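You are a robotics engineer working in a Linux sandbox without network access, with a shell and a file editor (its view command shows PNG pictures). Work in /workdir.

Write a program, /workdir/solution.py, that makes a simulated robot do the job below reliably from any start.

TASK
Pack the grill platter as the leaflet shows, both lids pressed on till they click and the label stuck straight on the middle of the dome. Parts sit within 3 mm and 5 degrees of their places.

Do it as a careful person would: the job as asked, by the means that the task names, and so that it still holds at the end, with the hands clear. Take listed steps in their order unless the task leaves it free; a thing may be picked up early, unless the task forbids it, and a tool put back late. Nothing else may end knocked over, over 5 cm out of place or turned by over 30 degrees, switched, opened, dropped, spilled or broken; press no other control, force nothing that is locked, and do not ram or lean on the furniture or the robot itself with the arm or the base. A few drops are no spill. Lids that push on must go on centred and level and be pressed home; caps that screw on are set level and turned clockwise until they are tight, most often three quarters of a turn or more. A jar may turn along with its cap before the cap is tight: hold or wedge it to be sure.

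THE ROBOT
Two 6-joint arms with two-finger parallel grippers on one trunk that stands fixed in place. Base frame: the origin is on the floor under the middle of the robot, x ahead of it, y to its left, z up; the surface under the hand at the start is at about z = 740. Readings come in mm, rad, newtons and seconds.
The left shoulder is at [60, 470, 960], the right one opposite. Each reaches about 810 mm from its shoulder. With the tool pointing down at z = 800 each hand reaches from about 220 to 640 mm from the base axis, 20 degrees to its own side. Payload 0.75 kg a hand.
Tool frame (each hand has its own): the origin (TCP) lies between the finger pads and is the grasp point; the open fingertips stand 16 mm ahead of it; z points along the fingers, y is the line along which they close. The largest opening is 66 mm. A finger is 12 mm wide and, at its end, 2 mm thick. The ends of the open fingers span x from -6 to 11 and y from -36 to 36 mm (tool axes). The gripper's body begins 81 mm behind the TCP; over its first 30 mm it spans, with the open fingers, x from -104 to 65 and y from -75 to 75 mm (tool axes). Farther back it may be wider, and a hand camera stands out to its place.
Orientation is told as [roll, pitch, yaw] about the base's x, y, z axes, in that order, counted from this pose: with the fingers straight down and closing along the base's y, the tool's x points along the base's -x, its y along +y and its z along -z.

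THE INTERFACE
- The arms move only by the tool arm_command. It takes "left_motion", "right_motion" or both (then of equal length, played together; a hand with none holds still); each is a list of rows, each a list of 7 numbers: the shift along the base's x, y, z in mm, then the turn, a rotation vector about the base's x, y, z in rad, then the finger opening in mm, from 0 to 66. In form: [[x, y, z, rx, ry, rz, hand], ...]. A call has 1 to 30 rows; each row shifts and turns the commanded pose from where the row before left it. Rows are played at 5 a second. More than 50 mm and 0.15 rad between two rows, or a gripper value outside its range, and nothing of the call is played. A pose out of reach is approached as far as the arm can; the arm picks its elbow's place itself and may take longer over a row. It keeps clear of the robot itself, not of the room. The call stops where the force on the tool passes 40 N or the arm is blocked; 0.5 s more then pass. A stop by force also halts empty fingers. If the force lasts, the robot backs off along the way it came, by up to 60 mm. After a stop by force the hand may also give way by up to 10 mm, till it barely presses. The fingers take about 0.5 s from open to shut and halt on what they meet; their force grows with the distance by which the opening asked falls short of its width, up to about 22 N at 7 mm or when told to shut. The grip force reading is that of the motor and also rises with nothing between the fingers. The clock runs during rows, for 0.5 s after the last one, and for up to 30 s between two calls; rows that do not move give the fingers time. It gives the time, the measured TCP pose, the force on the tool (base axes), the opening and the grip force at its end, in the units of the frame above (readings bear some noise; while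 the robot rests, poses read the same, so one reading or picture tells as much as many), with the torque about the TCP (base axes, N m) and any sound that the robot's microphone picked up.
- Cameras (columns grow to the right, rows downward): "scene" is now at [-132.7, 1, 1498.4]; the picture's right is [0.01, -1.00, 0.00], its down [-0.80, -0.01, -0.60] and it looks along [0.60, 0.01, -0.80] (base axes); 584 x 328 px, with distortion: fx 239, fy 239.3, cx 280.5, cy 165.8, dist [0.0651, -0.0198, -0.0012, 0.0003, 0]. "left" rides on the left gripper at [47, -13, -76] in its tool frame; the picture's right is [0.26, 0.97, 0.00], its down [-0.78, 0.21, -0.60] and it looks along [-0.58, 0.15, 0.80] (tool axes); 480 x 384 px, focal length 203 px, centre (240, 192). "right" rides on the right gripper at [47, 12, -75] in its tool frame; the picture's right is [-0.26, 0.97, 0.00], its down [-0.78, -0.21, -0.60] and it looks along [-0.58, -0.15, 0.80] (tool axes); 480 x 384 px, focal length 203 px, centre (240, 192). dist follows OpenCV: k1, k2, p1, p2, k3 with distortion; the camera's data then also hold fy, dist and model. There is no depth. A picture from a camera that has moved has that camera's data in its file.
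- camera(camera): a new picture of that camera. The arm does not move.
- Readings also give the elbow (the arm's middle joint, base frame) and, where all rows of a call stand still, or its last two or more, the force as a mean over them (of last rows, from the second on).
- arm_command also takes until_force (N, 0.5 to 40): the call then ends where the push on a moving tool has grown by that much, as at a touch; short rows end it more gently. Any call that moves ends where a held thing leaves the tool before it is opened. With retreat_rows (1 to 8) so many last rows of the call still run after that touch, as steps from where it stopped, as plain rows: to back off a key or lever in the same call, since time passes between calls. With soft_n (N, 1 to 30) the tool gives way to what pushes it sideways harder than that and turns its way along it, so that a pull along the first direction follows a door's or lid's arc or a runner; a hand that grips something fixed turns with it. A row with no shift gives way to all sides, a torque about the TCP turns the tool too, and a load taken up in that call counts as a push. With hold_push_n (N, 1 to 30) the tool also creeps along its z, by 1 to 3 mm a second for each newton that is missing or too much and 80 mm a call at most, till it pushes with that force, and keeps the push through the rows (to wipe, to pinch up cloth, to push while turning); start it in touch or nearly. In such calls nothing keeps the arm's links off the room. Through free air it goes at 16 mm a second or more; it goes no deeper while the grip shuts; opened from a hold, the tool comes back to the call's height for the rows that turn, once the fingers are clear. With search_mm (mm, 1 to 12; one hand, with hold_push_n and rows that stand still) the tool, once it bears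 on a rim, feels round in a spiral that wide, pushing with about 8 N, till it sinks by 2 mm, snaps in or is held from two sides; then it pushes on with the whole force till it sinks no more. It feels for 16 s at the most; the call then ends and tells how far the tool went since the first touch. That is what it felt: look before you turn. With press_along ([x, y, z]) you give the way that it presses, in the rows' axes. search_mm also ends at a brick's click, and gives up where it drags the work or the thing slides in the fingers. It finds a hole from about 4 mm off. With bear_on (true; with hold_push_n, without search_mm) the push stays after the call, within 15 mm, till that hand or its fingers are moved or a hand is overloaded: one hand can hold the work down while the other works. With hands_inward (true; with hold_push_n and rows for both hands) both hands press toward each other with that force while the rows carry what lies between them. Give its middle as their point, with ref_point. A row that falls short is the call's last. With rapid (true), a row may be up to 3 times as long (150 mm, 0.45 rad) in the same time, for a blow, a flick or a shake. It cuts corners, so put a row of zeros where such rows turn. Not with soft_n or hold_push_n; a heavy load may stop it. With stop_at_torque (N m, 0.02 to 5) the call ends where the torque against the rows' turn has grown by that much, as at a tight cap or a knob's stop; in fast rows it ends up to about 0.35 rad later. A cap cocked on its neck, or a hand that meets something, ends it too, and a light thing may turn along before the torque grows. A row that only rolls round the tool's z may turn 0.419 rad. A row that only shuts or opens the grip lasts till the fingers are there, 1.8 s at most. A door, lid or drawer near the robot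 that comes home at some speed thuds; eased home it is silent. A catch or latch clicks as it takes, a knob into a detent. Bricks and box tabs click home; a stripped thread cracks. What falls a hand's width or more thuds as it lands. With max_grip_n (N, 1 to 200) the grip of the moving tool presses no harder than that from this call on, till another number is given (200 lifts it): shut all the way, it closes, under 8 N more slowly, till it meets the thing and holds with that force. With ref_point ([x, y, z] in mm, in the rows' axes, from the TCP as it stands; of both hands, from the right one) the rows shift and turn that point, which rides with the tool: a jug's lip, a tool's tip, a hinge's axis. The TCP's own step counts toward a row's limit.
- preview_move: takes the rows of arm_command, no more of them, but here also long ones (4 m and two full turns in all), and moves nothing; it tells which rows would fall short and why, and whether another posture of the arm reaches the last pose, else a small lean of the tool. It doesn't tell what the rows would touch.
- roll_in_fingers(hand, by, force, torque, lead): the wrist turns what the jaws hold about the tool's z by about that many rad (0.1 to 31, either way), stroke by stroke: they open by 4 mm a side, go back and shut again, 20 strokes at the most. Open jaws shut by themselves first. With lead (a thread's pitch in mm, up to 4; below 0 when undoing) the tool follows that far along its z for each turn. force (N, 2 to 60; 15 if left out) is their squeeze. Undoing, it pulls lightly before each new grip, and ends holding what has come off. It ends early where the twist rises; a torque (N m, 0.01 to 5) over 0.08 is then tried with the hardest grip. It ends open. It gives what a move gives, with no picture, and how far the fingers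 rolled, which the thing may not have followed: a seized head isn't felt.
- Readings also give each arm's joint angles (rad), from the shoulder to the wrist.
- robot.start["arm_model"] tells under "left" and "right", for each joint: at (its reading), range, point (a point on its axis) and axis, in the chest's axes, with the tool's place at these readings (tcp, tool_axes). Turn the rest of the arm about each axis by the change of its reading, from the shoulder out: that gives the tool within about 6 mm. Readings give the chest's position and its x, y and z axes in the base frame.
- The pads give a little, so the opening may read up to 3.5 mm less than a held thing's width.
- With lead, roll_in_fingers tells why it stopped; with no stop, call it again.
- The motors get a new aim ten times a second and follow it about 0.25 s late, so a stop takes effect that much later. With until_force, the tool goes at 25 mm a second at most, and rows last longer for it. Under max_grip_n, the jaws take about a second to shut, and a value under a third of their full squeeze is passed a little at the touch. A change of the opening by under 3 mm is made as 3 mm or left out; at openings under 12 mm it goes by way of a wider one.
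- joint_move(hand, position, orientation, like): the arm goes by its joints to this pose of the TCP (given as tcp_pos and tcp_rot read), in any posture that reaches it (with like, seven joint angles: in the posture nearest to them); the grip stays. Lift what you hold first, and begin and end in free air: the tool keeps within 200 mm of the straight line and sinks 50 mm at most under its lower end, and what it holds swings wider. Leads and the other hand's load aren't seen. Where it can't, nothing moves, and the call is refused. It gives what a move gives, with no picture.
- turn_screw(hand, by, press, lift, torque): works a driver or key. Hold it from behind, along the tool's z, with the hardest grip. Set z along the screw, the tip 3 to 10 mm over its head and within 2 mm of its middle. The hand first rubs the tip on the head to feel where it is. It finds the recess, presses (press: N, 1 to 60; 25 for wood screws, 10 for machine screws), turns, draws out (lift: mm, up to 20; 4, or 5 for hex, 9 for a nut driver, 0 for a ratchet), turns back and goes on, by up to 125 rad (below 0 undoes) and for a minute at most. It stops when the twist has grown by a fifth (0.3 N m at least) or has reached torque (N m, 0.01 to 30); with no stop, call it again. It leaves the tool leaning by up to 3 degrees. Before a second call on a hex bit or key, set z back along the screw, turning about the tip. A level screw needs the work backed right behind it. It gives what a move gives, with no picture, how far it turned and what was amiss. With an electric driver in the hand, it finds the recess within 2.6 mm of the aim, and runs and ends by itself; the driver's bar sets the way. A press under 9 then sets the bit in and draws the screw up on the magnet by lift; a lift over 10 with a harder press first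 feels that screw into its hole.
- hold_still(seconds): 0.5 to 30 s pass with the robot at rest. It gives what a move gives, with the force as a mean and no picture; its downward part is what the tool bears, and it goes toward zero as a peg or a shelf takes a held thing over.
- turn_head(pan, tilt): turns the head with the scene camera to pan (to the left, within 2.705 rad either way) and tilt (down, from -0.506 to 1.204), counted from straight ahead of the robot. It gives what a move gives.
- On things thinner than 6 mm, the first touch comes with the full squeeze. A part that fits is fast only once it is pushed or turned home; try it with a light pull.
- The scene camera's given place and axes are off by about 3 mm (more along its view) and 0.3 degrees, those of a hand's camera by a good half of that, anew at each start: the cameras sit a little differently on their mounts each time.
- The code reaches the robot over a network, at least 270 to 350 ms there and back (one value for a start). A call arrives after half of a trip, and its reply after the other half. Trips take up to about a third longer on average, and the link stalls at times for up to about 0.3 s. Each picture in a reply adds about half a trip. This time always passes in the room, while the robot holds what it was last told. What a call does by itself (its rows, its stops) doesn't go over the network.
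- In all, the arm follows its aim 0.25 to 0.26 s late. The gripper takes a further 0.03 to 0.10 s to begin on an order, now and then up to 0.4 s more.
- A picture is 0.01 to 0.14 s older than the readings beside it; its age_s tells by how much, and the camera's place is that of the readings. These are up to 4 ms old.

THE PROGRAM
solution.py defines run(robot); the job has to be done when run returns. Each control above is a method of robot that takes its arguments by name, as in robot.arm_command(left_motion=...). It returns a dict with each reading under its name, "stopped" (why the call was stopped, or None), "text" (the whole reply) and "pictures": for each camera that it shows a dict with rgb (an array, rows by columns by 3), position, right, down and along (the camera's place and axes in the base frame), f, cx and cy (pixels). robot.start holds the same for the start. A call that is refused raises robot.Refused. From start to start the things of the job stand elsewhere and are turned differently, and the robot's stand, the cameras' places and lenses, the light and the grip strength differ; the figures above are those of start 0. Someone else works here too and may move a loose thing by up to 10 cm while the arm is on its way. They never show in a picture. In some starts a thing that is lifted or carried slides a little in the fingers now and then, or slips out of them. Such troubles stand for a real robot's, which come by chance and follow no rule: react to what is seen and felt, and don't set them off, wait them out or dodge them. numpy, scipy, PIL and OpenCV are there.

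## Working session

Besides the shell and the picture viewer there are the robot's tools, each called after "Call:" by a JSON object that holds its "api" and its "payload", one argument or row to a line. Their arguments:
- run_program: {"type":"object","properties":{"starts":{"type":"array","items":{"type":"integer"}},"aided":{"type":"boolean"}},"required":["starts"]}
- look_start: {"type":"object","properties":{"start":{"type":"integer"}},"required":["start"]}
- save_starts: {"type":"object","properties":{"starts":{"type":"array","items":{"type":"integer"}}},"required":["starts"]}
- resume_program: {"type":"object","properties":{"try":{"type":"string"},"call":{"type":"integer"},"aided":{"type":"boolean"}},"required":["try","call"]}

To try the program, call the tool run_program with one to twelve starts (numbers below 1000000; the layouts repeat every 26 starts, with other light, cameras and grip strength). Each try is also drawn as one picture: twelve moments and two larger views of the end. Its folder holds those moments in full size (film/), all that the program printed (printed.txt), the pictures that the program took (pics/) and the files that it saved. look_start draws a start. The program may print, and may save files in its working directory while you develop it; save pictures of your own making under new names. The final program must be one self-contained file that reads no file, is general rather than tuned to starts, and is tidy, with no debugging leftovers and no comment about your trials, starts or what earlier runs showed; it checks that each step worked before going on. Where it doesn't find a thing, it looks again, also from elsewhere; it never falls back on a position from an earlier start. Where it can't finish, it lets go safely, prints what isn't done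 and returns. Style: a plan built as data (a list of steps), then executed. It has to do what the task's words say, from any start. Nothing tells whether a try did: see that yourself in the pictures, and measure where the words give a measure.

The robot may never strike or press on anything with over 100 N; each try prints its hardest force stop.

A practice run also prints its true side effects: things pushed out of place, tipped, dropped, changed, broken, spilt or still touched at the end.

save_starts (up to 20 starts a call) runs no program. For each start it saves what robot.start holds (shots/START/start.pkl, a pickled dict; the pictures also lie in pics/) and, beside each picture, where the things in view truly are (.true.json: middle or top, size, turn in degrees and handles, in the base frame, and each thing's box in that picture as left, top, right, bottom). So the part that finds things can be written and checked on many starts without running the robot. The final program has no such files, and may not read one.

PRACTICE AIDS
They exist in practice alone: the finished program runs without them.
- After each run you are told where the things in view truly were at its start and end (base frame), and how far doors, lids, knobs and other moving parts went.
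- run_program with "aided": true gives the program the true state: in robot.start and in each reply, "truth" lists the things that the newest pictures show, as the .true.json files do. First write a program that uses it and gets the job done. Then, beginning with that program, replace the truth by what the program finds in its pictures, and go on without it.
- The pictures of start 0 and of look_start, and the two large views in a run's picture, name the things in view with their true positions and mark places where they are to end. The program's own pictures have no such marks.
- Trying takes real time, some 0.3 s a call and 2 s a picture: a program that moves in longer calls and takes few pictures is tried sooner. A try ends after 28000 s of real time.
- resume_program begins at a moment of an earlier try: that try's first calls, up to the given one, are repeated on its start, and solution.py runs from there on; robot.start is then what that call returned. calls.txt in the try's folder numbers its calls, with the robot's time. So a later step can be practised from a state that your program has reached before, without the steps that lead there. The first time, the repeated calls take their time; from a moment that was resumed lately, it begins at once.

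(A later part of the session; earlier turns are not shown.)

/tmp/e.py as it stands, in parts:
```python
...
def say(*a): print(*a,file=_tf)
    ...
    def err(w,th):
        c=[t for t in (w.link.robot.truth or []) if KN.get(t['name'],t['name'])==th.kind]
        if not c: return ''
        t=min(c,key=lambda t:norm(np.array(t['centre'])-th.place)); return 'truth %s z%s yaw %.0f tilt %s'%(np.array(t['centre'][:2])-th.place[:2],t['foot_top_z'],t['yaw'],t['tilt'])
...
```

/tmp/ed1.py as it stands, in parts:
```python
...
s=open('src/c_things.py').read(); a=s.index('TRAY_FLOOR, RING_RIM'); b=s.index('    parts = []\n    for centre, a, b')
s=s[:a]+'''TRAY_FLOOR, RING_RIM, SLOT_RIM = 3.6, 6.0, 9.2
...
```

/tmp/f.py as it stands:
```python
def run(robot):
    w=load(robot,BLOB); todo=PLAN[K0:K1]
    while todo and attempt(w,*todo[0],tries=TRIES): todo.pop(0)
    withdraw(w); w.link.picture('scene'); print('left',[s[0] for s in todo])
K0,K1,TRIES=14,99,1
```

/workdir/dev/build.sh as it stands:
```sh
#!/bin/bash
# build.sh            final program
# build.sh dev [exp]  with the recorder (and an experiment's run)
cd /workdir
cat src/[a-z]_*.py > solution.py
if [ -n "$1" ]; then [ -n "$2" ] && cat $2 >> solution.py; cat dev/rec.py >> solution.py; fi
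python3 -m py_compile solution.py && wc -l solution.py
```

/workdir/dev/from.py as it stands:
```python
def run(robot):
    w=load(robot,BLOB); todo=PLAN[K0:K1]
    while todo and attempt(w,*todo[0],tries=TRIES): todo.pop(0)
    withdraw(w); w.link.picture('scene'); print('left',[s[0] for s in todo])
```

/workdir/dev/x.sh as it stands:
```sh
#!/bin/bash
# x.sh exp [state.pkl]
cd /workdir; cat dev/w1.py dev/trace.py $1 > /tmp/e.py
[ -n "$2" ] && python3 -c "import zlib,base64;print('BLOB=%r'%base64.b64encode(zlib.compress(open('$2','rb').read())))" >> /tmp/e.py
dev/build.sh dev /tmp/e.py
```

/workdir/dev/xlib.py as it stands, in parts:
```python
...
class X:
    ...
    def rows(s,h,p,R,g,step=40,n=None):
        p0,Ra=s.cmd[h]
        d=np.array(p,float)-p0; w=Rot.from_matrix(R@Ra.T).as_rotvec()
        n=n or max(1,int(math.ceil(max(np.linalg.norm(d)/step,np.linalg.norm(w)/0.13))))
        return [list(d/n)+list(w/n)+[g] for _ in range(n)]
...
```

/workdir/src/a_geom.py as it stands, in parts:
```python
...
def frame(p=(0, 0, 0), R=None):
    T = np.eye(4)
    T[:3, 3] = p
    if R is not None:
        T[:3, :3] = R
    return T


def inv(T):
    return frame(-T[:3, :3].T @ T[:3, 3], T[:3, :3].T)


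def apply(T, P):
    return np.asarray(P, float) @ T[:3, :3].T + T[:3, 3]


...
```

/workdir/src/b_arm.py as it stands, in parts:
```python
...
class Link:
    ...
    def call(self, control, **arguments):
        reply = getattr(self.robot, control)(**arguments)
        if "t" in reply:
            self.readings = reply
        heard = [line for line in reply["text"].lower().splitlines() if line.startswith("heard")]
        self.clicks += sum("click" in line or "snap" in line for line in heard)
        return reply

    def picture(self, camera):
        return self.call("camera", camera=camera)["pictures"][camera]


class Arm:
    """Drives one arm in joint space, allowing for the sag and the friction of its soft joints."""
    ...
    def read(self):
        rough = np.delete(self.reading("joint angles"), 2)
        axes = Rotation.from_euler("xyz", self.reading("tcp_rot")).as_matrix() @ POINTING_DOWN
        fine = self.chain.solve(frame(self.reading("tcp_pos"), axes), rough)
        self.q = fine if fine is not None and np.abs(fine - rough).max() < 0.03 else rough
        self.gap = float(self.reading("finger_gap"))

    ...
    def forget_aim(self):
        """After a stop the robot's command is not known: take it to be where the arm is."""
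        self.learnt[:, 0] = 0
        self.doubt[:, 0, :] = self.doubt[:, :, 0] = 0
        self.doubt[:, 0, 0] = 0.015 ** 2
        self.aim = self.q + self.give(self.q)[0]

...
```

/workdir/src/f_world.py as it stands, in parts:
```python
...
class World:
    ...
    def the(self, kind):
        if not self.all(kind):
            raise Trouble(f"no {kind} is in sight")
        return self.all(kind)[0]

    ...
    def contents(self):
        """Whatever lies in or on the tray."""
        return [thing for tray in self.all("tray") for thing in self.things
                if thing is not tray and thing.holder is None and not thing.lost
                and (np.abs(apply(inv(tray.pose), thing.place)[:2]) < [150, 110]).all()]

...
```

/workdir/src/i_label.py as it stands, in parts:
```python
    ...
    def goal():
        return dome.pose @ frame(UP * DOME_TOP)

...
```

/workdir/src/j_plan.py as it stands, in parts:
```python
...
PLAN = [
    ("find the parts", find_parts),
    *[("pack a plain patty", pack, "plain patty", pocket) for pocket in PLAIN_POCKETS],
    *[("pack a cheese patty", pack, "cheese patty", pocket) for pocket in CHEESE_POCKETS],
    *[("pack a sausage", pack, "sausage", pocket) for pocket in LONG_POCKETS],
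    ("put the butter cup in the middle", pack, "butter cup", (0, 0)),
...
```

```bash
cd /workdir && cat src/e_find.py; cat dev/from.sh
```

```text
# ---------------------------------------------------------------- finding things

CELL = 3.0
GRID = np.stack(np.meshgrid(np.arange(190, 860, CELL), np.arange(-560, 830, CELL), indexing="ij"), -1)
WITHIN_REACH = GRID[..., 0] < 760
COUNTS = {"tray": 1, "feeder": 1, "patty board": 1, "sausage board": 1, "plain patty": 3, "cheese patty": 3,
          "sausage": 4, "butter cup": 1, "cup lid": 1, "dome": 1}


def distances(point):
    return np.linalg.norm(GRID - point[:2], axis=-1)


def from_above(view, image, height):
    """An image of a view, laid on the level plane so high over the table; hidden cells are not a number."""
    uv, depth = view.project(np.dstack([GRID, np.full(GRID.shape[:2], TABLE + height)]))
    hidden = (sample(view.hidden, uv, cv2.INTER_NEAREST, 1) > 0) | (depth < 40)
    return np.where(hidden, np.nan, sample(image.astype(np.float32), uv)).astype(np.float32)


def band(top, yaw, a, b, r, inner, outer, middle=(0, 0)):
    """For every cell, the mean over a band along a rounded rectangle's outline, if half of it shows."""
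    n = int((math.hypot(a, b) + max(outer, 0) + norm(middle)) / CELL) + 1
    cells = np.stack(np.meshgrid(*[np.arange(-n, n + 1) * CELL] * 2, indexing="ij"), -1) @ rot_z(yaw)[:2, :2]
    d = beyond_outline(cells[..., 0] - middle[0], cells[..., 1] - middle[1], a, b, r)
    weights = (np.clip((d - inner) / CELL + 0.5, 0, 1) * np.clip((outer - d) / CELL + 0.5, 0, 1)).astype(np.float32)
    sums = cv2.filter2D(np.dstack([np.nan_to_num(top), np.isfinite(top).astype(np.float32)]), -1,
                        weights / weights.sum(), borderType=cv2.BORDER_CONSTANT)
    return np.where(sums[..., 1] > 0.5, sums[..., 0] / np.maximum(sums[..., 1], 0.5), np.nan)


def contrast(top, yaw, a, b, r, depth, middle=(0, 0)):
    """How much more of a colour lies just inside a rounded rectangle than just outside it."""
    return band(top, yaw, a, b, r, -depth, -2, middle) - band(top, yaw, a, b, r, 3, 11, middle)


def best_places(score_at, period, step, least, count=1, a=24, b=24):
    """The best-scoring middles and turns, as (score, x, y, yaw)."""
    yaws = np.arange(0, period, step)
    scores = np.nan_to_num(np.array([score_at(yaw) for yaw in yaws]), nan=-1)
    found = []
    for _ in range(count):
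        at = np.array(np.unravel_index(scores.argmax(), scores.shape))
        peak = scores[tuple(at)]
        if peak < least:
            break
        near = scores[np.ix_(*[(k + np.arange(-1, 2)) % n for k, n in zip(at, scores.shape)])]
        lines = [np.moveaxis(near, axis, 0).max((1, 2)) for axis in range(3)]
        fine = [np.clip(0.5 * (u - w) / min(u - 2 * v + w, -1e-6), -0.5, 0.5) for u, v, w in lines]
        middle = GRID[at[1], at[2]] + np.array(fine[1:]) * CELL
        found.append((peak, *middle, yaws[at[0]] + fine[0] * step * (len(yaws) > 2)))
        x, y = np.moveaxis((GRID - middle) @ rot_z(found[-1][3])[:2, :2], -1, 0)
        scores[:, beyond_outline(x, y, 1.8 * a, 1.8 * b, 1.8 * b) < 0] = -1
    return found


class Search:
    """Looks for the kinds of things in one view, by their colours and their shapes as seen from above."""

    def __init__(self, view):
        self.view = view
        light = view.maps["light"]
        self.brightness = light / np.nanmedian(from_above(view, light, 0))
        self.dark = np.clip((0.75 - self.brightness) / 0.3, 0, 1)
        red, yellow = (view.maps[colour] / light.clip(0.7) for colour in ("red", "yellow"))
        self.cheese = yellow / red.clip(0.3)
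        self.butter = np.clip(yellow * 3 - 0.3, 0, 1) * (red < 0.8 * yellow) * (yellow < 1.4)
        self.meat = np.clip(red * 3 - 0.3, 0, 1) * (1 - self.butter)
        self.known = {}

    def discs(self, image, height, radius, least, count=1, where=1):
        top = from_above(self.view, image, height)
        return best_places(lambda _: contrast(top, 0, radius, radius, radius, radius) * where, 1, 1, least, count)

    def slabs(self, image, height, a, b, r, depth, least, step=0.087, count=1, where=1):
        top = from_above(self.view, image, height)
        return best_places(lambda yaw: contrast(top, yaw, a, b, r, depth) * where, math.pi, step, least, count, a, b)

    def shows(self, point):
        """Whether the view has a clear sight of a place and its surroundings."""
        uv = self.view.project(point + outline(40, 40, 40, 10, 15)[0])[0]
        return not sample(self.view.hidden, uv, cv2.INTER_NEAREST, 1).any()

    def where_food_may_lie(self):
        """Not on the leaflet's pictures, and not on the red band of the label."""
        where = GRID[..., 0] < 680
        for _, x, y, yaw in self.places("feeder"):
            stripe = apply(frame((x, y, TABLE), rot_z(yaw)) @ LABEL_ON_FEEDER, [0, 27, 0])
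            sight = stripe - self.view.pose[:3, 3]
            where &= distances(stripe + sight * (TABLE + 19 - stripe[2]) / sight[2]) > 45
        return where

    def places(self, kind):
        """The places of a kind, as (score, x, y, yaw)."""
            self.known[kind] = self.look_for(kind)
        return self.known[kind]

    def look_for(self, kind):
        view = self.view
        if kind == "tray":
            bare = self.slabs(self.dark, 20, 161, 121, 20, 14, 0.5, where=np.abs(GRID[..., 1]) < 560)
            return bare or self.places("closed platter")
        if kind == "closed platter":
            meat = from_above(view, self.meat, 19)
            packed = np.minimum(band(meat, 0, 60, 60, 60, -60, 60), 0.1) * 10
            return self.slabs(np.clip((1.05 - self.brightness) / 0.35, 0, 1), 20, 161, 121, 20, 14, 0.35, where=packed)
        if kind == "dome" and self.places("tray") and self.places("tray") is self.known.get("closed platter"):
            return self.places("tray")
        if kind == "patty":
            return self.discs(self.meat, 19, 27, 0.65, 6, self.where_food_may_lie())
        if kind.endswith("patty"):
            cheese = from_above(view, self.cheese, 21)
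            return [p for p in self.places("patty")
                    if (np.nanmean(cheese[distances(p[1:]) < 12]) > 0.7) == (kind == "cheese patty")]
        if kind == "sausage":
            return self.slabs(self.meat, 19, 55, 12.5, 12, 12, 0.6, 0.174, 4, self.where_food_may_lie())
        if kind == "butter cup":
            return self.discs(self.butter, 31, 22, 0.4, 1, WITHIN_REACH)
        if kind == "cup lid":
            return self.discs(np.clip(view.maps["green"] * 1.5 - 0.2, 0, 1), 8, 29, 0.4, 1, WITHIN_REACH)
        if kind.endswith("board"):
            goods = np.array(self.places(kind.split()[0])).reshape(-1, 4)[:, 1:3]
            if len(goods) < 3:
                return []
            row = np.linalg.svd(goods - goods.mean(0))[2][0]
            top, near = from_above(view, np.clip(self.brightness * 4 - 4, 0, 1), 8), distances(goods.mean(0)) < 45
            return best_places(lambda yaw: contrast(top, yaw, *BLOCKS[kind][0][2:4], 1, 10) * near * (
                abs(rot_z(yaw)[:2, 0] @ row) > 0.9), math.pi, 0.087, 0.1)
        if kind == "feeder":
            lid, stripe, paper = (from_above(view, image, 75) for image in (
                self.dark * (1 - self.meat), self.meat, (1 - self.dark) * (1 - self.meat)))
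            y = LABEL_ON_FEEDER[1, 3]
            return best_places(lambda yaw: (
                band(lid, yaw, 54, 32, 1, -40, 0, (0, 20)) * band(paper, yaw, 40, 24, 1, -40, 0, (0, y - 8))
                * band(stripe, yaw, 40, 7, 1, -40, 0, (0, y + 27))), 2 * math.pi, 0.131, 0.42)
        # The clear dome shows by its two ribs, which are a little lighter than what lies round them.
        top = from_above(view, np.log(self.brightness + 0.03), 55)
        around = cv2.medianBlur((np.nan_to_num(top) * 80 + 128).clip(0, 255).astype(np.uint8), 31)
        relief = top - (around.astype(np.float32) - 128) / 80
        relief = np.where(np.abs(relief) > 0.3, -0.05, relief.clip(-0.05, 0.08))
        return best_places(lambda yaw: np.minimum(*(
            band(relief, yaw, 11, 38, 1, -12, -1, (x, 0)) - band(np.abs(relief), yaw, 11, 38, 1, 7, 20, (x, 0))
            for x in (-100, 100))), math.pi, 0.087, 0.025)
#!/bin/bash
# from.sh state.pkl k0 [k1] [tries]
cd /workdir; (cat dev/from.py; echo "K0,K1,TRIES=$2,${3:-99},${4:-1}") > /tmp/f.py; dev/x.sh /tmp/f.py $1
python3 -c "import pickle;print('at',pickle.load(open('$1','rb')).get('at'))"
```

```bash
cd /workdir && cat > dev/drop.py <<'E'

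def _drops():
    g=globals(); S=dict(rng=None,todo=dict(DROP),armed=None)
    def rng(w):
        if S['rng'] is None: S['rng']=np.random.default_rng(int(abs(w.link.robot.start['left_tcp_pos'][0]*10))+SEED)
        return S['rng']
    carry0=carry
    def carry1(w,a,goal):
        k=a.held.kind
        if S['todo'].get(k,0)>0:
            S['todo'][k]-=1
            if S['todo'][k]==0: S['armed']=rng(w).uniform(0,.9); S['w']=w
        carry0(w,a,goal)
    g['carry']=carry1
    send0=Arm.send
    def send(a,rows,**o):
        if S['armed'] is None or not a.held: return send0(a,rows,**o)
        j=int(S['armed']*min(len(rows)-4,26)); S['armed']=None
        R=[[float(v) for v in r]+[0.0 if i<j else min(66.,a.gap+12)] for i,r in enumerate(rows[:j+4])]
        a.link.call('arm_command',**{a.name+'_motion':R}); a.link.call('arm_command',**{a.name+'_motion':[[0]*7]*3}); a.link.picture('scene'); a.read(); a.forget_aim()
        say(len(a.link.robot.log)-1,'DROPPED',a.held.kind,'row',j,'of',len(rows),err(S['w'],a.held)); return 'the held thing left the tool'
    Arm.send=send
    place0=place
    def place1(w,a,goal):
        if a.held.kind=='sausage' and OFFS and len([t for t in w.contents() if t.kind=='sausage'])<len(OFFS):
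            d=rng(w).choice([-1,1])*OFFS.pop(); return place0(w,a,lambda: goal()@frame((d,0,0)))
        return place0(w,a,goal)
    g['place']=place1
    nudge0=nudge
    def nudge1(w,s,goal):
        def o(): return apply(inv(goal()),s.place)[:2]
        b=o(); n=len(w.link.robot.log); nudge0(w,s,goal); say(n,'NUDGE',goal()[:2,3],b,'->',o(),len(w.link.robot.log)-n,'calls',err(w,s),'| tray',err(w,w.the('tray'))[:20])
    g['nudge']=nudge1
    del PLAN[LAST:]
E
(cat dev/drop.py; echo "DROP={'sausage':3,'butter cup':1,'cup lid':1,'dome':1}; OFFS=[2.3,2.3,2.3]; SEED=0; LAST=15; _drops()") > /tmp/d.py; dev/x.sh /tmp/d.py
```

```text
2409 solution.py
```

Call:
{"api": "run_program", "payload": {
  "starts": [37,53,54,55,56,57,58,65],
  "aided": true
}}

```text
start 37: the program ran to its end; ended at 1349 s after 571 calls; force stops 0; side effects: none; picture: runs/042_start37/film.png
truly, at the start (base frame, mm): platter tray middle [519.0, 38.0, 753.0], turned -90.0 degrees; plain patty middle [341.0, -219.0, 757.0], turned -88.0 degrees; cheese-topped patty middle [431.0, -216.0, 758.0], turned -88.0 degrees; plain patty middle [344.0, -304.0, 757.0], turned -88.0 degrees; cheese-topped patty middle [434.0, -301.0, 758.0], turned -88.0 degrees; plain patty middle [348.0, -389.0, 757.0], turned -88.0 degrees; cheese-topped patty middle [437.0, -385.0, 758.0], turned -88.0 degrees; beef sausage middle [307.0, 152.0, 759.0], turned -91.0 degrees; beef sausage middle [306.0, 12.0, 759.0], turned -91.0 degrees; beef sausage middle [357.0, 151.0, 759.0], turned -91.0 degrees; beef sausage middle [356.0, 11.0, 759.0], turned -91.0 degrees; butter cup middle [549.0, -192.0, 756.0], turned -86.0 degrees; platter label middle [542.0, -336.0, 815.0], turned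 -83.0 degrees; cup lid middle [644.0, -207.0, 745.0], turned -102.0 degrees; clear dome lid middle [503.0, 411.0, 771.0], turned 0.0 degrees; patty board middle [389.0, -302.0, 744.0], turned -88.0 degrees
truly, at the end (base frame, mm): platter tray middle [517.0, 39.0, 753.0], turned -90.0 degrees; plain patty middle [586.0, 144.0, 753.0], turned -90.0 degrees; cheese-topped patty middle [516.0, 145.0, 754.0], turned -89.0 degrees; plain patty middle [449.0, 143.0, 753.0], turned 88.0 degrees; cheese-topped patty middle [586.0, -65.0, 754.0], turned -91.0 degrees; plain patty middle [516.0, -65.0, 753.0], turned -91.0 degrees; cheese-topped patty middle [447.0, -65.0, 754.0], turned 90.0 degrees; beef sausage middle [603.0, 39.0, 755.0], turned 89.0 degrees; beef sausage middle [568.0, 38.0, 755.0], turned -89.0 degrees; beef sausage middle [430.0, 42.0, 755.0], turned -90.0 degrees; beef sausage middle [467.0, 40.0, 755.0], turned -91.0 degrees; butter cup middle [517.0, 39.0, 760.0], turned -33.0 degrees; platter label middle [542.0, -336.0, 815.0], turned -83.0 degrees; cup lid middle [517.0, 39.0, 774.0], turned -56.0 degrees; clear dome lid middle [517.0, 39.0, 789.0], turned 90.0 degrees; patty board middle [389.0, -302.0, 744.0], turned -88.0 degrees
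Trying to pack a sausage: the left arm was stopped: the held thing left the tool
Trying to put the butter cup in the middle: the right arm was stopped: the held thing left the tool
Trying to close the butter cup: the right arm was stopped: the held thing left the tool
Trying to close the dome: the left arm was stopped: the held thing left the tool
Trying to close the dome: the dome isn't where it should be
The platter is packed.

start 53: the program ran to its end; ended at 1158 s after 453 calls; force stops 0; side effects: none; picture: runs/042_start53/film.png
truly, at the start (base frame, mm): platter tray middle [514.0, 201.0, 753.0], turned -90.0 degrees; plain patty middle [313.0, -83.0, 757.0], turned -92.0 degrees; cheese-topped patty middle [403.0, -87.0, 758.0], turned -92.0 degrees; plain patty middle [310.0, -168.0, 757.0], turned -92.0 degrees; cheese-topped patty middle [400.0, -172.0, 758.0], turned -92.0 degrees; plain patty middle [306.0, -253.0, 757.0], turned -92.0 degrees; cheese-topped patty middle [396.0, -257.0, 758.0], turned -92.0 degrees; beef sausage middle [267.0, 219.0, 759.0], turned -86.0 degrees; beef sausage middle [277.0, 80.0, 759.0], turned -86.0 degrees; beef sausage middle [317.0, 223.0, 759.0], turned -86.0 degrees; beef sausage middle [327.0, 83.0, 759.0], turned -86.0 degrees; butter cup middle [516.0, -17.0, 756.0], turned -109.0 degrees; platter label middle [666.0, -174.0, 815.0], turned -103.0 degrees; cup lid middle [604.0, -26.0, 745.0], turned -72.0 degrees; clear dome lid middle [469.0, 549.0, 771.0], turned 7.0 degrees; patty board middle [355.0, -170.0, 744.0], turned -92.0 degrees
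truly, at the end (base frame, mm): platter tray middle [514.0, 199.0, 753.0], turned -89.0 degrees; plain patty middle [582.0, 304.0, 753.0], turned -89.0 degrees; cheese-topped patty middle [512.0, 304.0, 754.0], turned -89.0 degrees; plain patty middle [442.0, 301.0, 753.0], turned 92.0 degrees; cheese-topped patty middle [585.0, 96.0, 754.0], turned 91.0 degrees; plain patty middle [514.0, 96.0, 753.0], turned 92.0 degrees; cheese-topped patty middle [445.0, 93.0, 754.0], turned 2.0 degrees; beef sausage middle [600.0, 202.0, 755.0], turned -89.0 degrees; beef sausage middle [565.0, 199.0, 755.0], turned -89.0 degrees; beef sausage middle [427.0, 199.0, 755.0], turned -89.0 degrees; beef sausage middle [463.0, 198.0, 755.0], turned -89.0 degrees; butter cup middle [513.0, 200.0, 760.0], turned -119.0 degrees; platter label middle [666.0, -174.0, 815.0], turned -103.0 degrees; cup lid middle [532.0, 31.0, 764.0], turned -73.0 degrees; clear dome lid middle [469.0, 549.0, 771.0], turned 7.0 degrees; patty board middle [355.0, -170.0, 744.0], turned -92.0 degrees
Trying to pack a sausage: the left arm was stopped: the held thing left the tool
Trying to put the butter cup in the middle: the left arm was stopped: the held thing left the tool
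Trying to close the butter cup: the left arm was stopped: the held thing left the tool
Trying to close the butter cup: the cup lid isn't where it should be
Trying to close the butter cup: the cup lid isn't where it should be
Trying to close the butter cup: the cup lid isn't where it should be
Trying to close the butter cup: the cup lid isn't where it should be
Trying to close the butter cup: the cup lid can't be made out
Not done: close the butter cup; check the packing; close the dome

start 54: the program ran to its end; ended at 1172 s after 428 calls; force stops 0; side effects: none; picture: runs/042_start54/film.png
truly, at the start (base frame, mm): platter tray middle [504.0, 217.0, 753.0], turned -87.0 degrees; plain patty middle [316.0, -80.0, 757.0], turned -98.0 degrees; cheese-topped patty middle [405.0, -93.0, 758.0], turned -98.0 degrees; plain patty middle [304.0, -164.0, 757.0], turned -98.0 degrees; cheese-topped patty middle [393.0, -177.0, 758.0], turned -98.0 degrees; plain patty middle [291.0, -248.0, 757.0], turned -98.0 degrees; cheese-topped patty middle [380.0, -261.0, 758.0], turned -98.0 degrees; beef sausage middle [271.0, 304.0, 759.0], turned -87.0 degrees; beef sausage middle [277.0, 164.0, 759.0], turned -87.0 degrees; beef sausage middle [321.0, 306.0, 759.0], turned -87.0 degrees; beef sausage middle [327.0, 166.0, 759.0], turned -87.0 degrees; butter cup middle [517.0, -72.0, 756.0], turned -85.0 degrees; platter label middle [550.0, -200.0, 815.0], turned -102.0 degrees; cup lid middle [588.0, 1.0, 745.0], turned -96.0 degrees; clear dome lid middle [453.0, 578.0, 771.0], turned -2.0 degrees; patty board middle [348.0, -171.0, 744.0], turned -98.0 degrees
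truly, at the end (base frame, mm): platter tray middle [507.0, 211.0, 753.0], turned -85.0 degrees; plain patty middle [568.0, 320.0, 753.0], turned -87.0 degrees; cheese-topped patty middle [497.0, 316.0, 754.0], turned -86.0 degrees; plain patty middle [429.0, 310.0, 753.0], turned 93.0 degrees; cheese-topped patty middle [585.0, 113.0, 754.0], turned 95.0 degrees; plain patty middle [515.0, 108.0, 753.0], turned 93.0 degrees; cheese-topped patty middle [447.0, 101.0, 754.0], turned -176.0 degrees; beef sausage middle [592.0, 217.0, 755.0], turned -85.0 degrees; beef sausage middle [410.0, 150.0, 769.0], turned -84.0 degrees; beef sausage middle [423.0, 203.0, 756.0], turned -83.0 degrees; beef sausage middle [557.0, 215.0, 755.0], turned -86.0 degrees; butter cup middle [517.0, -72.0, 756.0], turned -85.0 degrees; platter label middle [551.0, -200.0, 815.0], turned -101.0 degrees; cup lid middle [588.0, 1.0, 745.0], turned -96.0 degrees; clear dome lid middle [453.0, 578.0, 771.0], turned -2.0 degrees; sausage board middle [299.0, 235.0, 744.0], turned -87.0 degrees
Trying to pack a sausage: the left arm was stopped: the held thing left the tool
Trying to pack a sausage: the sausage can't be made out
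Trying to pack a sausage: the sausage didn't come between the fingers
Trying to pack a sausage: the sausage can't be made out
Trying to pack a sausage: the sausage can't be made out
Trying to pack a sausage: the sausage can't be made out
Trying to pack a sausage: the sausage can't be made out
Not done: pack a sausage; put the butter cup in the middle; close the butter cup; check the packing; close the dome

start 55: the program ran to its end; ended at 778 s after 314 calls; force stops 0; side effects: none; picture: runs/042_start55/film.png
truly, at the start (base frame, mm): platter tray middle [541.0, 189.0, 753.0], turned -92.0 degrees; plain patty middle [339.0, -59.0, 757.0], turned -86.0 degrees; cheese-topped patty middle [429.0, -52.0, 758.0], turned -86.0 degrees; plain patty middle [345.0, -143.0, 757.0], turned -86.0 degrees; cheese-topped patty middle [435.0, -137.0, 758.0], turned -86.0 degrees; plain patty middle [351.0, -228.0, 757.0], turned -86.0 degrees; cheese-topped patty middle [441.0, -222.0, 758.0], turned -86.0 degrees; beef sausage middle [322.0, 308.0, 759.0], turned -94.0 degrees; beef sausage middle [312.0, 168.0, 759.0], turned -94.0 degrees; beef sausage middle [372.0, 304.0, 759.0], turned -94.0 degrees; beef sausage middle [362.0, 165.0, 759.0], turned -94.0 degrees; butter cup middle [540.0, -30.0, 756.0], turned -94.0 degrees; platter label middle [607.0, -144.0, 815.0], turned -103.0 degrees; cup lid middle [614.0, -35.0, 745.0], turned -90.0 degrees; clear dome lid middle [470.0, 532.0, 771.0], turned -1.0 degrees; patty board middle [390.0, -140.0, 744.0], turned -86.0 degrees
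truly, at the end (base frame, mm): platter tray middle [541.0, 189.0, 753.0], turned -92.0 degrees; plain patty middle [614.0, 290.0, 753.0], turned -92.0 degrees; cheese-topped patty middle [545.0, 293.0, 754.0], turned -92.0 degrees; plain patty middle [475.0, 295.0, 753.0], turned 88.0 degrees; cheese-topped patty middle [608.0, 82.0, 754.0], turned -92.0 degrees; plain patty middle [539.0, 84.0, 753.0], turned 87.0 degrees; cheese-topped patty middle [467.0, 87.0, 754.0], turned -2.0 degrees; beef sausage middle [628.0, 188.0, 755.0], turned -92.0 degrees; beef sausage middle [406.0, 142.0, 751.0], turned -93.0 degrees; beef sausage middle [454.0, 191.0, 755.0], turned -90.0 degrees; beef sausage middle [591.0, 187.0, 755.0], turned -92.0 degrees; butter cup middle [540.0, -30.0, 756.0], turned -94.0 degrees; platter label middle [607.0, -144.0, 815.0], turned -103.0 degrees; cup lid middle [614.0, -35.0, 745.0], turned -90.0 degrees; clear dome lid middle [470.0, 532.0, 771.0], turned -1.0 degrees; sausage board middle [342.0, 236.0, 744.0], turned -94.0 degrees
Trying to pack a cheese patty: the cheese patty isn't where it should be
Trying to pack a sausage: the left arm was stopped: the held thing left the tool
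Trying to pack a sausage: no hand can bring the sausage to its place
Trying to pack a sausage: no hand can bring the sausage to its place
Trying to pack a sausage: no hand can bring the sausage to its place
Trying to pack a sausage: no hand can bring the sausage to its place
Trying to pack a sausage: no hand can bring the sausage to its place
Trying to pack a sausage: no hand can bring the sausage to its place
Not done: pack a sausage; put the butter cup in the middle; close the butter cup; check the packing; close the dome

start 56: the program ran to its end; ended at 1545 s after 623 calls; force stops 0; side effects: none; picture: runs/042_start56/film.png
truly, at the start (base frame, mm): platter tray middle [499.0, 105.0, 753.0], turned -86.0 degrees; plain patty middle [307.0, -180.0, 757.0], turned -87.0 degrees; cheese-topped patty middle [397.0, -176.0, 758.0], turned -87.0 degrees; plain patty middle [311.0, -265.0, 757.0], turned -87.0 degrees; cheese-topped patty middle [401.0, -260.0, 758.0], turned -87.0 degrees; plain patty middle [315.0, -350.0, 757.0], turned -87.0 degrees; cheese-topped patty middle [405.0, -345.0, 758.0], turned -87.0 degrees; beef sausage middle [279.0, 146.0, 759.0], turned -92.0 degrees; beef sausage middle [275.0, 6.0, 759.0], turned -92.0 degrees; beef sausage middle [329.0, 144.0, 759.0], turned -92.0 degrees; beef sausage middle [325.0, 4.0, 759.0], turned -92.0 degrees; butter cup middle [519.0, -142.0, 756.0], turned -85.0 degrees; platter label middle [696.0, -209.0, 815.0], turned -96.0 degrees; cup lid middle [616.0, -128.0, 745.0], turned -67.0 degrees; clear dome lid middle [425.0, 466.0, 771.0], turned -2.0 degrees; sausage board middle [302.0, 75.0, 744.0], turned -92.0 degrees
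truly, at the end (base frame, mm): platter tray middle [498.0, 104.0, 753.0], turned -86.0 degrees; plain patty middle [561.0, 215.0, 753.0], turned -86.0 degrees; cheese-topped patty middle [490.0, 209.0, 754.0], turned -86.0 degrees; plain patty middle [420.0, 204.0, 753.0], turned -87.0 degrees; cheese-topped patty middle [575.0, 7.0, 754.0], turned 4.0 degrees; plain patty middle [506.0, 3.0, 753.0], turned 94.0 degrees; cheese-topped patty middle [435.0, -4.0, 754.0], turned -87.0 degrees; beef sausage middle [584.0, 110.0, 755.0], turned -84.0 degrees; beef sausage middle [548.0, 109.0, 755.0], turned -86.0 degrees; beef sausage middle [412.0, 97.0, 755.0], turned -84.0 degrees; beef sausage middle [447.0, 101.0, 755.0], turned -86.0 degrees; butter cup middle [498.0, 106.0, 760.0], turned -109.0 degrees; platter label middle [696.0, -209.0, 815.0], turned -96.0 degrees; cup lid middle [498.0, 106.0, 774.0], turned -64.0 degrees; clear dome lid middle [447.0, 184.0, 793.0], turned -67.0 degrees; patty board middle [356.0, -263.0, 744.0], turned -87.0 degrees
Trying to pack a sausage: the left arm was stopped: the held thing left the tool
Trying to put the butter cup in the middle: the right arm was stopped: the held thing left the tool
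Trying to put the butter cup in the middle: it found no way there; nothing moved
Trying to put the butter cup in the middle: the butter cup isn't where it should be
Trying to put the butter cup in the middle: it found no way there; nothing moved
Trying to put the butter cup in the middle: the butter cup isn't where it should be
Trying to close the butter cup: the right arm was stopped: the held thing left the tool
Trying to close the dome: the left arm was stopped: the held thing left the tool
Trying to close the dome: the dome can't be made out
Trying to close the dome: the dome let the fingers shut to 0 mm
Trying to close the dome: the dome let the fingers shut to 0 mm
Trying to close the dome: the dome let the fingers shut to 0 mm
Trying to close the dome: the dome let the fingers shut to 0 mm
Not done: close the dome

start 57: the program ran to its end; ended at 747 s after 318 calls; force stops 0; side effects: none; picture: runs/042_start57/film.png
truly, at the start (base frame, mm): platter tray middle [521.0, 183.0, 753.0], turned -88.0 degrees; plain patty middle [288.0, -64.0, 757.0], turned -85.0 degrees; cheese-topped patty middle [378.0, -57.0, 758.0], turned -85.0 degrees; plain patty middle [295.0, -149.0, 757.0], turned -85.0 degrees; cheese-topped patty middle [385.0, -142.0, 758.0], turned -85.0 degrees; plain patty middle [302.0, -234.0, 757.0], turned -85.0 degrees; cheese-topped patty middle [392.0, -226.0, 758.0], turned -85.0 degrees; beef sausage middle [279.0, 278.0, 759.0], turned -91.0 degrees; beef sausage middle [277.0, 138.0, 759.0], turned -91.0 degrees; beef sausage middle [329.0, 277.0, 759.0], turned -91.0 degrees; beef sausage middle [327.0, 137.0, 759.0], turned -91.0 degrees; butter cup middle [505.0, -42.0, 756.0], turned -99.0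 degrees; platter label middle [667.0, -144.0, 815.0], turned -86.0 degrees; cup lid middle [600.0, -32.0, 745.0], turned -105.0 degrees; clear dome lid middle [439.0, 558.0, 771.0], turned -2.0 degrees; patty board middle [340.0, -145.0, 744.0], turned -85.0 degrees
truly, at the end (base frame, mm): platter tray middle [518.0, 182.0, 753.0], turned -88.0 degrees; plain patty middle [585.0, 289.0, 753.0], turned -89.0 degrees; cheese-topped patty middle [515.0, 287.0, 754.0], turned -88.0 degrees; plain patty middle [445.0, 283.0, 753.0], turned 91.0 degrees; cheese-topped patty middle [592.0, 79.0, 754.0], turned -89.0 degrees; plain patty middle [520.0, 79.0, 753.0], turned 91.0 degrees; cheese-topped patty middle [451.0, 75.0, 754.0], turned 3.0 degrees; beef sausage middle [604.0, 186.0, 755.0], turned -88.0 degrees; beef sausage middle [390.0, 120.0, 752.0], turned -89.0 degrees; beef sausage middle [433.0, 178.0, 755.0], turned -87.0 degrees; beef sausage middle [568.0, 184.0, 755.0], turned -88.0 degrees; butter cup middle [505.0, -42.0, 756.0], turned -99.0 degrees; platter label middle [667.0, -144.0, 815.0], turned -86.0 degrees; cup lid middle [600.0, -32.0, 745.0], turned -105.0 degrees; clear dome lid middle [439.0, 558.0, 771.0], turned -2.0 degrees; sausage board middle [303.0, 207.0, 744.0], turned -91.0 degrees
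Trying to pack a sausage: the left arm was stopped: the held thing left the tool
Trying to pack a sausage: the sausage let the fingers shut to 30 mm
Trying to pack a sausage: no hand can bring the sausage to its place
Trying to pack a sausage: no hand can bring the sausage to its place
Trying to pack a sausage: no hand can bring the sausage to its place
Trying to pack a sausage: no hand can bring the sausage to its place
Trying to pack a sausage: no hand can bring the sausage to its place
Not done: pack a sausage; put the butter cup in the middle; close the butter cup; check the packing; close the dome

start 58: the program ran to its end; ended at 1305 s after 552 calls; force stops 0; side effects: none; picture: runs/042_start58/film.png
truly, at the start (base frame, mm): platter tray middle [497.0, 217.0, 753.0], turned -87.0 degrees; plain patty middle [314.0, -52.0, 757.0], turned -87.0 degrees; cheese-topped patty middle [404.0, -47.0, 758.0], turned -87.0 degrees; plain patty middle [319.0, -137.0, 757.0], turned -87.0 degrees; cheese-topped patty middle [409.0, -131.0, 758.0], turned -87.0 degrees; plain patty middle [324.0, -221.0, 757.0], turned -87.0 degrees; cheese-topped patty middle [414.0, -216.0, 758.0], turned -87.0 degrees; beef sausage middle [273.0, 263.0, 759.0], turned -88.0 degrees; beef sausage middle [277.0, 123.0, 759.0], turned -88.0 degrees; beef sausage middle [323.0, 265.0, 759.0], turned -88.0 degrees; beef sausage middle [327.0, 125.0, 759.0], turned -88.0 degrees; butter cup middle [521.0, 1.0, 756.0], turned -82.0 degrees; platter label middle [529.0, -236.0, 815.0], turned -55.0 degrees; cup lid middle [633.0, -60.0, 745.0], turned -121.0 degrees; clear dome lid middle [435.0, 571.0, 771.0], turned -5.0 degrees; sausage board middle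 [300.0, 194.0, 744.0], turned -88.0 degrees
truly, at the end (base frame, mm): platter tray middle [497.0, 217.0, 753.0], turned -87.0 degrees; plain patty middle [560.0, 325.0, 753.0], turned 92.0 degrees; cheese-topped patty middle [491.0, 321.0, 754.0], turned -86.0 degrees; plain patty middle [421.0, 317.0, 753.0], turned 92.0 degrees; cheese-topped patty middle [572.0, 117.0, 754.0], turned -87.0 degrees; plain patty middle [503.0, 113.0, 753.0], turned 92.0 degrees; cheese-topped patty middle [433.0, 109.0, 754.0], turned 4.0 degrees; beef sausage middle [583.0, 221.0, 755.0], turned -88.0 degrees; beef sausage middle [547.0, 221.0, 755.0], turned -87.0 degrees; beef sausage middle [411.0, 212.0, 755.0], turned -85.0 degrees; beef sausage middle [446.0, 215.0, 755.0], turned -87.0 degrees; platter label middle [529.0, -236.0, 815.0], turned -55.0 degrees; cup lid middle [495.0, 217.0, 774.0], turned -107.0 degrees; clear dome lid middle [497.0, 217.0, 789.0], turned -87.0 degrees; sausage board middle [300.0, 194.0, 744.0], turned -88.0 degrees
Trying to pack a cheese patty: the cheese patty isn't where it should be
Trying to pack a sausage: the left arm was stopped: the held thing left the tool
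Trying to put the butter cup in the middle: the left arm was stopped: the held thing left the tool
Trying to close the butter cup: the left arm was stopped: the held thing left the tool
Trying to close the dome: the left arm was stopped: the held thing left the tool
The platter is packed.

start 65: the program ran to its end; ended at 862 s after 346 calls; force stops 0; side effects: none; picture: runs/042_start65/film.png
truly, at the start (base frame, mm): platter tray middle [549.0, 156.0, 753.0], turned -91.0 degrees; plain patty middle [359.0, -111.0, 757.0], turned -89.0 degrees; cheese-topped patty middle [449.0, -109.0, 758.0], turned -89.0 degrees; plain patty middle [361.0, -196.0, 757.0], turned -89.0 degrees; cheese-topped patty middle [451.0, -194.0, 758.0], turned -89.0 degrees; plain patty middle [363.0, -281.0, 757.0], turned -89.0 degrees; cheese-topped patty middle [453.0, -279.0, 758.0], turned -89.0 degrees; beef sausage middle [317.0, 242.0, 759.0], turned -92.0 degrees; beef sausage middle [311.0, 102.0, 759.0], turned -92.0 degrees; beef sausage middle [367.0, 240.0, 759.0], turned -92.0 degrees; beef sausage middle [361.0, 100.0, 759.0], turned -92.0 degrees; butter cup middle [565.0, -93.0, 756.0], turned -107.0 degrees; platter label middle [700.0, -239.0, 815.0], turned -82.0 degrees; cup lid middle [644.0, -65.0, 745.0], turned -85.0 degrees; clear dome lid middle [506.0, 506.0, 771.0], turned 14.0 degrees; sausage board middle [339.0, 171.0, 744.0], turned -92.0 degrees
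truly, at the end (base frame, mm): platter tray middle [549.0, 156.0, 753.0], turned -91.0 degrees; plain patty middle [621.0, 259.0, 753.0], turned -94.0 degrees; cheese-topped patty middle [552.0, 259.0, 754.0], turned -93.0 degrees; plain patty middle [481.0, 262.0, 753.0], turned 88.0 degrees; cheese-topped patty middle [617.0, 51.0, 754.0], turned 89.0 degrees; plain patty middle [548.0, 51.0, 753.0], turned 90.0 degrees; cheese-topped patty middle [477.0, 53.0, 754.0], turned 0.0 degrees; beef sausage middle [637.0, 155.0, 755.0], turned 89.0 degrees; beef sausage middle [412.0, 85.0, 751.0], turned -92.0 degrees; beef sausage middle [463.0, 160.0, 755.0], turned -91.0 degrees; beef sausage middle [600.0, 155.0, 755.0], turned 89.0 degrees; butter cup middle [565.0, -93.0, 756.0], turned -107.0 degrees; platter label middle [700.0, -239.0, 815.0], turned -82.0 degrees; cup lid middle [644.0, -65.0, 745.0], turned -85.0 degrees; clear dome lid middle [506.0, 506.0, 771.0], turned 14.0 degrees; patty board middle [406.0, -195.0, 744.0], turned -89.0 degrees
Trying to pack a sausage: the left arm was stopped: the held thing left the tool
Trying to pack a sausage: no hand can bring the sausage to its place
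Trying to pack a sausage: no hand can bring the sausage to its place
Trying to pack a sausage: no hand can bring the sausage to its place
Trying to pack a sausage: no hand can bring the sausage to its place
Trying to pack a sausage: no hand can bring the sausage to its place
Trying to pack a sausage: no hand can bring the sausage to its place
Not done: pack a sausage; put the butter cup in the middle; close the butter cup; check the packing; close the dome
```

```bash
cd /workdir; ls; ls runs | tail -15; wc -l src/*; grep NUDGE runs/042*/trace.txt | head -30
```

```text
__pycache__
dev
pics
runs
shots
solution.py
src
start0
t_layouts.py
041_start38
041_start40
041_start41
041_start42
041_start43
041_start45
041_start46
042_start37
042_start53
042_start54
042_start55
042_start56
042_start57
042_start58
042_start65
   205 src/a_geom.py
   267 src/b_arm.py
   180 src/c_things.py
   323 src/d_vision.py
   146 src/e_find.py
   283 src/f_world.py
   189 src/g_grasps.py
   313 src/h_moves.py
   216 src/i_label.py
   124 src/j_plan.py
  2246 total
runs/042_start37/trace.txt:417 NUDGE [607.1  32.8] [ -2.1   0.5] -> [ -0.6  -1.0] 29 calls truth [ -3.1   4.6] z[744.0, 767.0] yaw 89 tilt 0 | tray truth [ -3.6   4.9] 
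runs/042_start37/trace.txt:446 NUDGE [434.0  35.3] [ -1.7  -0.3] -> [ -1.2  -0.8] 15 calls truth [ -3.2   4.5] z[744.0, 767.0] yaw -90 tilt 0 | tray truth [ -3.4   4.9] 
runs/042_start37/trace.txt:461 NUDGE [570.5  32.8] [  2.1   0.5] -> [  0.3   0.7] 33 calls truth [ -2.2   5.5] z[744.0, 767.0] yaw -89 tilt 0 | tray truth [ -2.8   5.5] 
runs/042_start54/trace.txt:218 NUDGE [589.7 216.9] [ -3.0  -0.4] -> [ -0.3  -1.0] 18 calls truth [ -3.7   0.8] z[744.0, 767.0] yaw -86 tilt 0 | tray truth [ -4.4   1.1] 
runs/042_start54/trace.txt:256 NUDGE [416.0 208.0] [  2.8   0.1] -> [  0.9   0.2] 14 calls truth [ -3.3   0.9] z[744.0, 767.0] yaw -86 tilt 0 | tray truth [ -3.3  -0.1] 
runs/042_start55/trace.txt:223 NUDGE [460.4 196.6] [ -2.8  -0.5] -> [ -0.9  -1.2] 20 calls truth [ -5.3  -6.5] z[744.0, 767.0] yaw -90 tilt 0 | tray truth [ -5.9  -5.7] 
runs/042_start56/trace.txt:213 NUDGE [587.9 107.7] [ -3.6   0.1] -> [ -0.5  -0.8] 22 calls truth [ -3.0   1.9] z[744.0, 767.0] yaw -84 tilt 0 | tray truth [ -3.6   3.2] 
runs/042_start56/trace.txt:257 NUDGE [414.8  96.3] [  3.0   0.1] -> [  0.7   0.3] 18 calls truth [ -3.2   1.4] z[744.0, 767.0] yaw -84 tilt 0 | tray truth [ -3.1   2.7] 
runs/042_start57/trace.txt:226 NUDGE [441.0 181.6] [  2.7   0.9] -> [  0.7   1.6] 18 calls truth [ -6.6  -1.9] z[744.0, 767.0] yaw -87 tilt 0 | tray truth [ -6.5  -1.0] 
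runs/042_start58/trace.txt:218 NUDGE [408.4 214.0] [  2.6  -0.2] -> [  0.8   0.6] 20 calls truth [  3.0  -1.2] z[744.0, 767.0] yaw -85 tilt 0 | tray truth [  2.3  -2.2] 
runs/042_start58/trace.txt:466 NUDGE [580.1 224.6] [ -2.0  -0.0] -> [ -0.7  -0.4] 25 calls truth [  3.3  -4.3] z[744.0, 767.0] yaw -88 tilt 0 | tray truth [  3.3  -2.9] 
```

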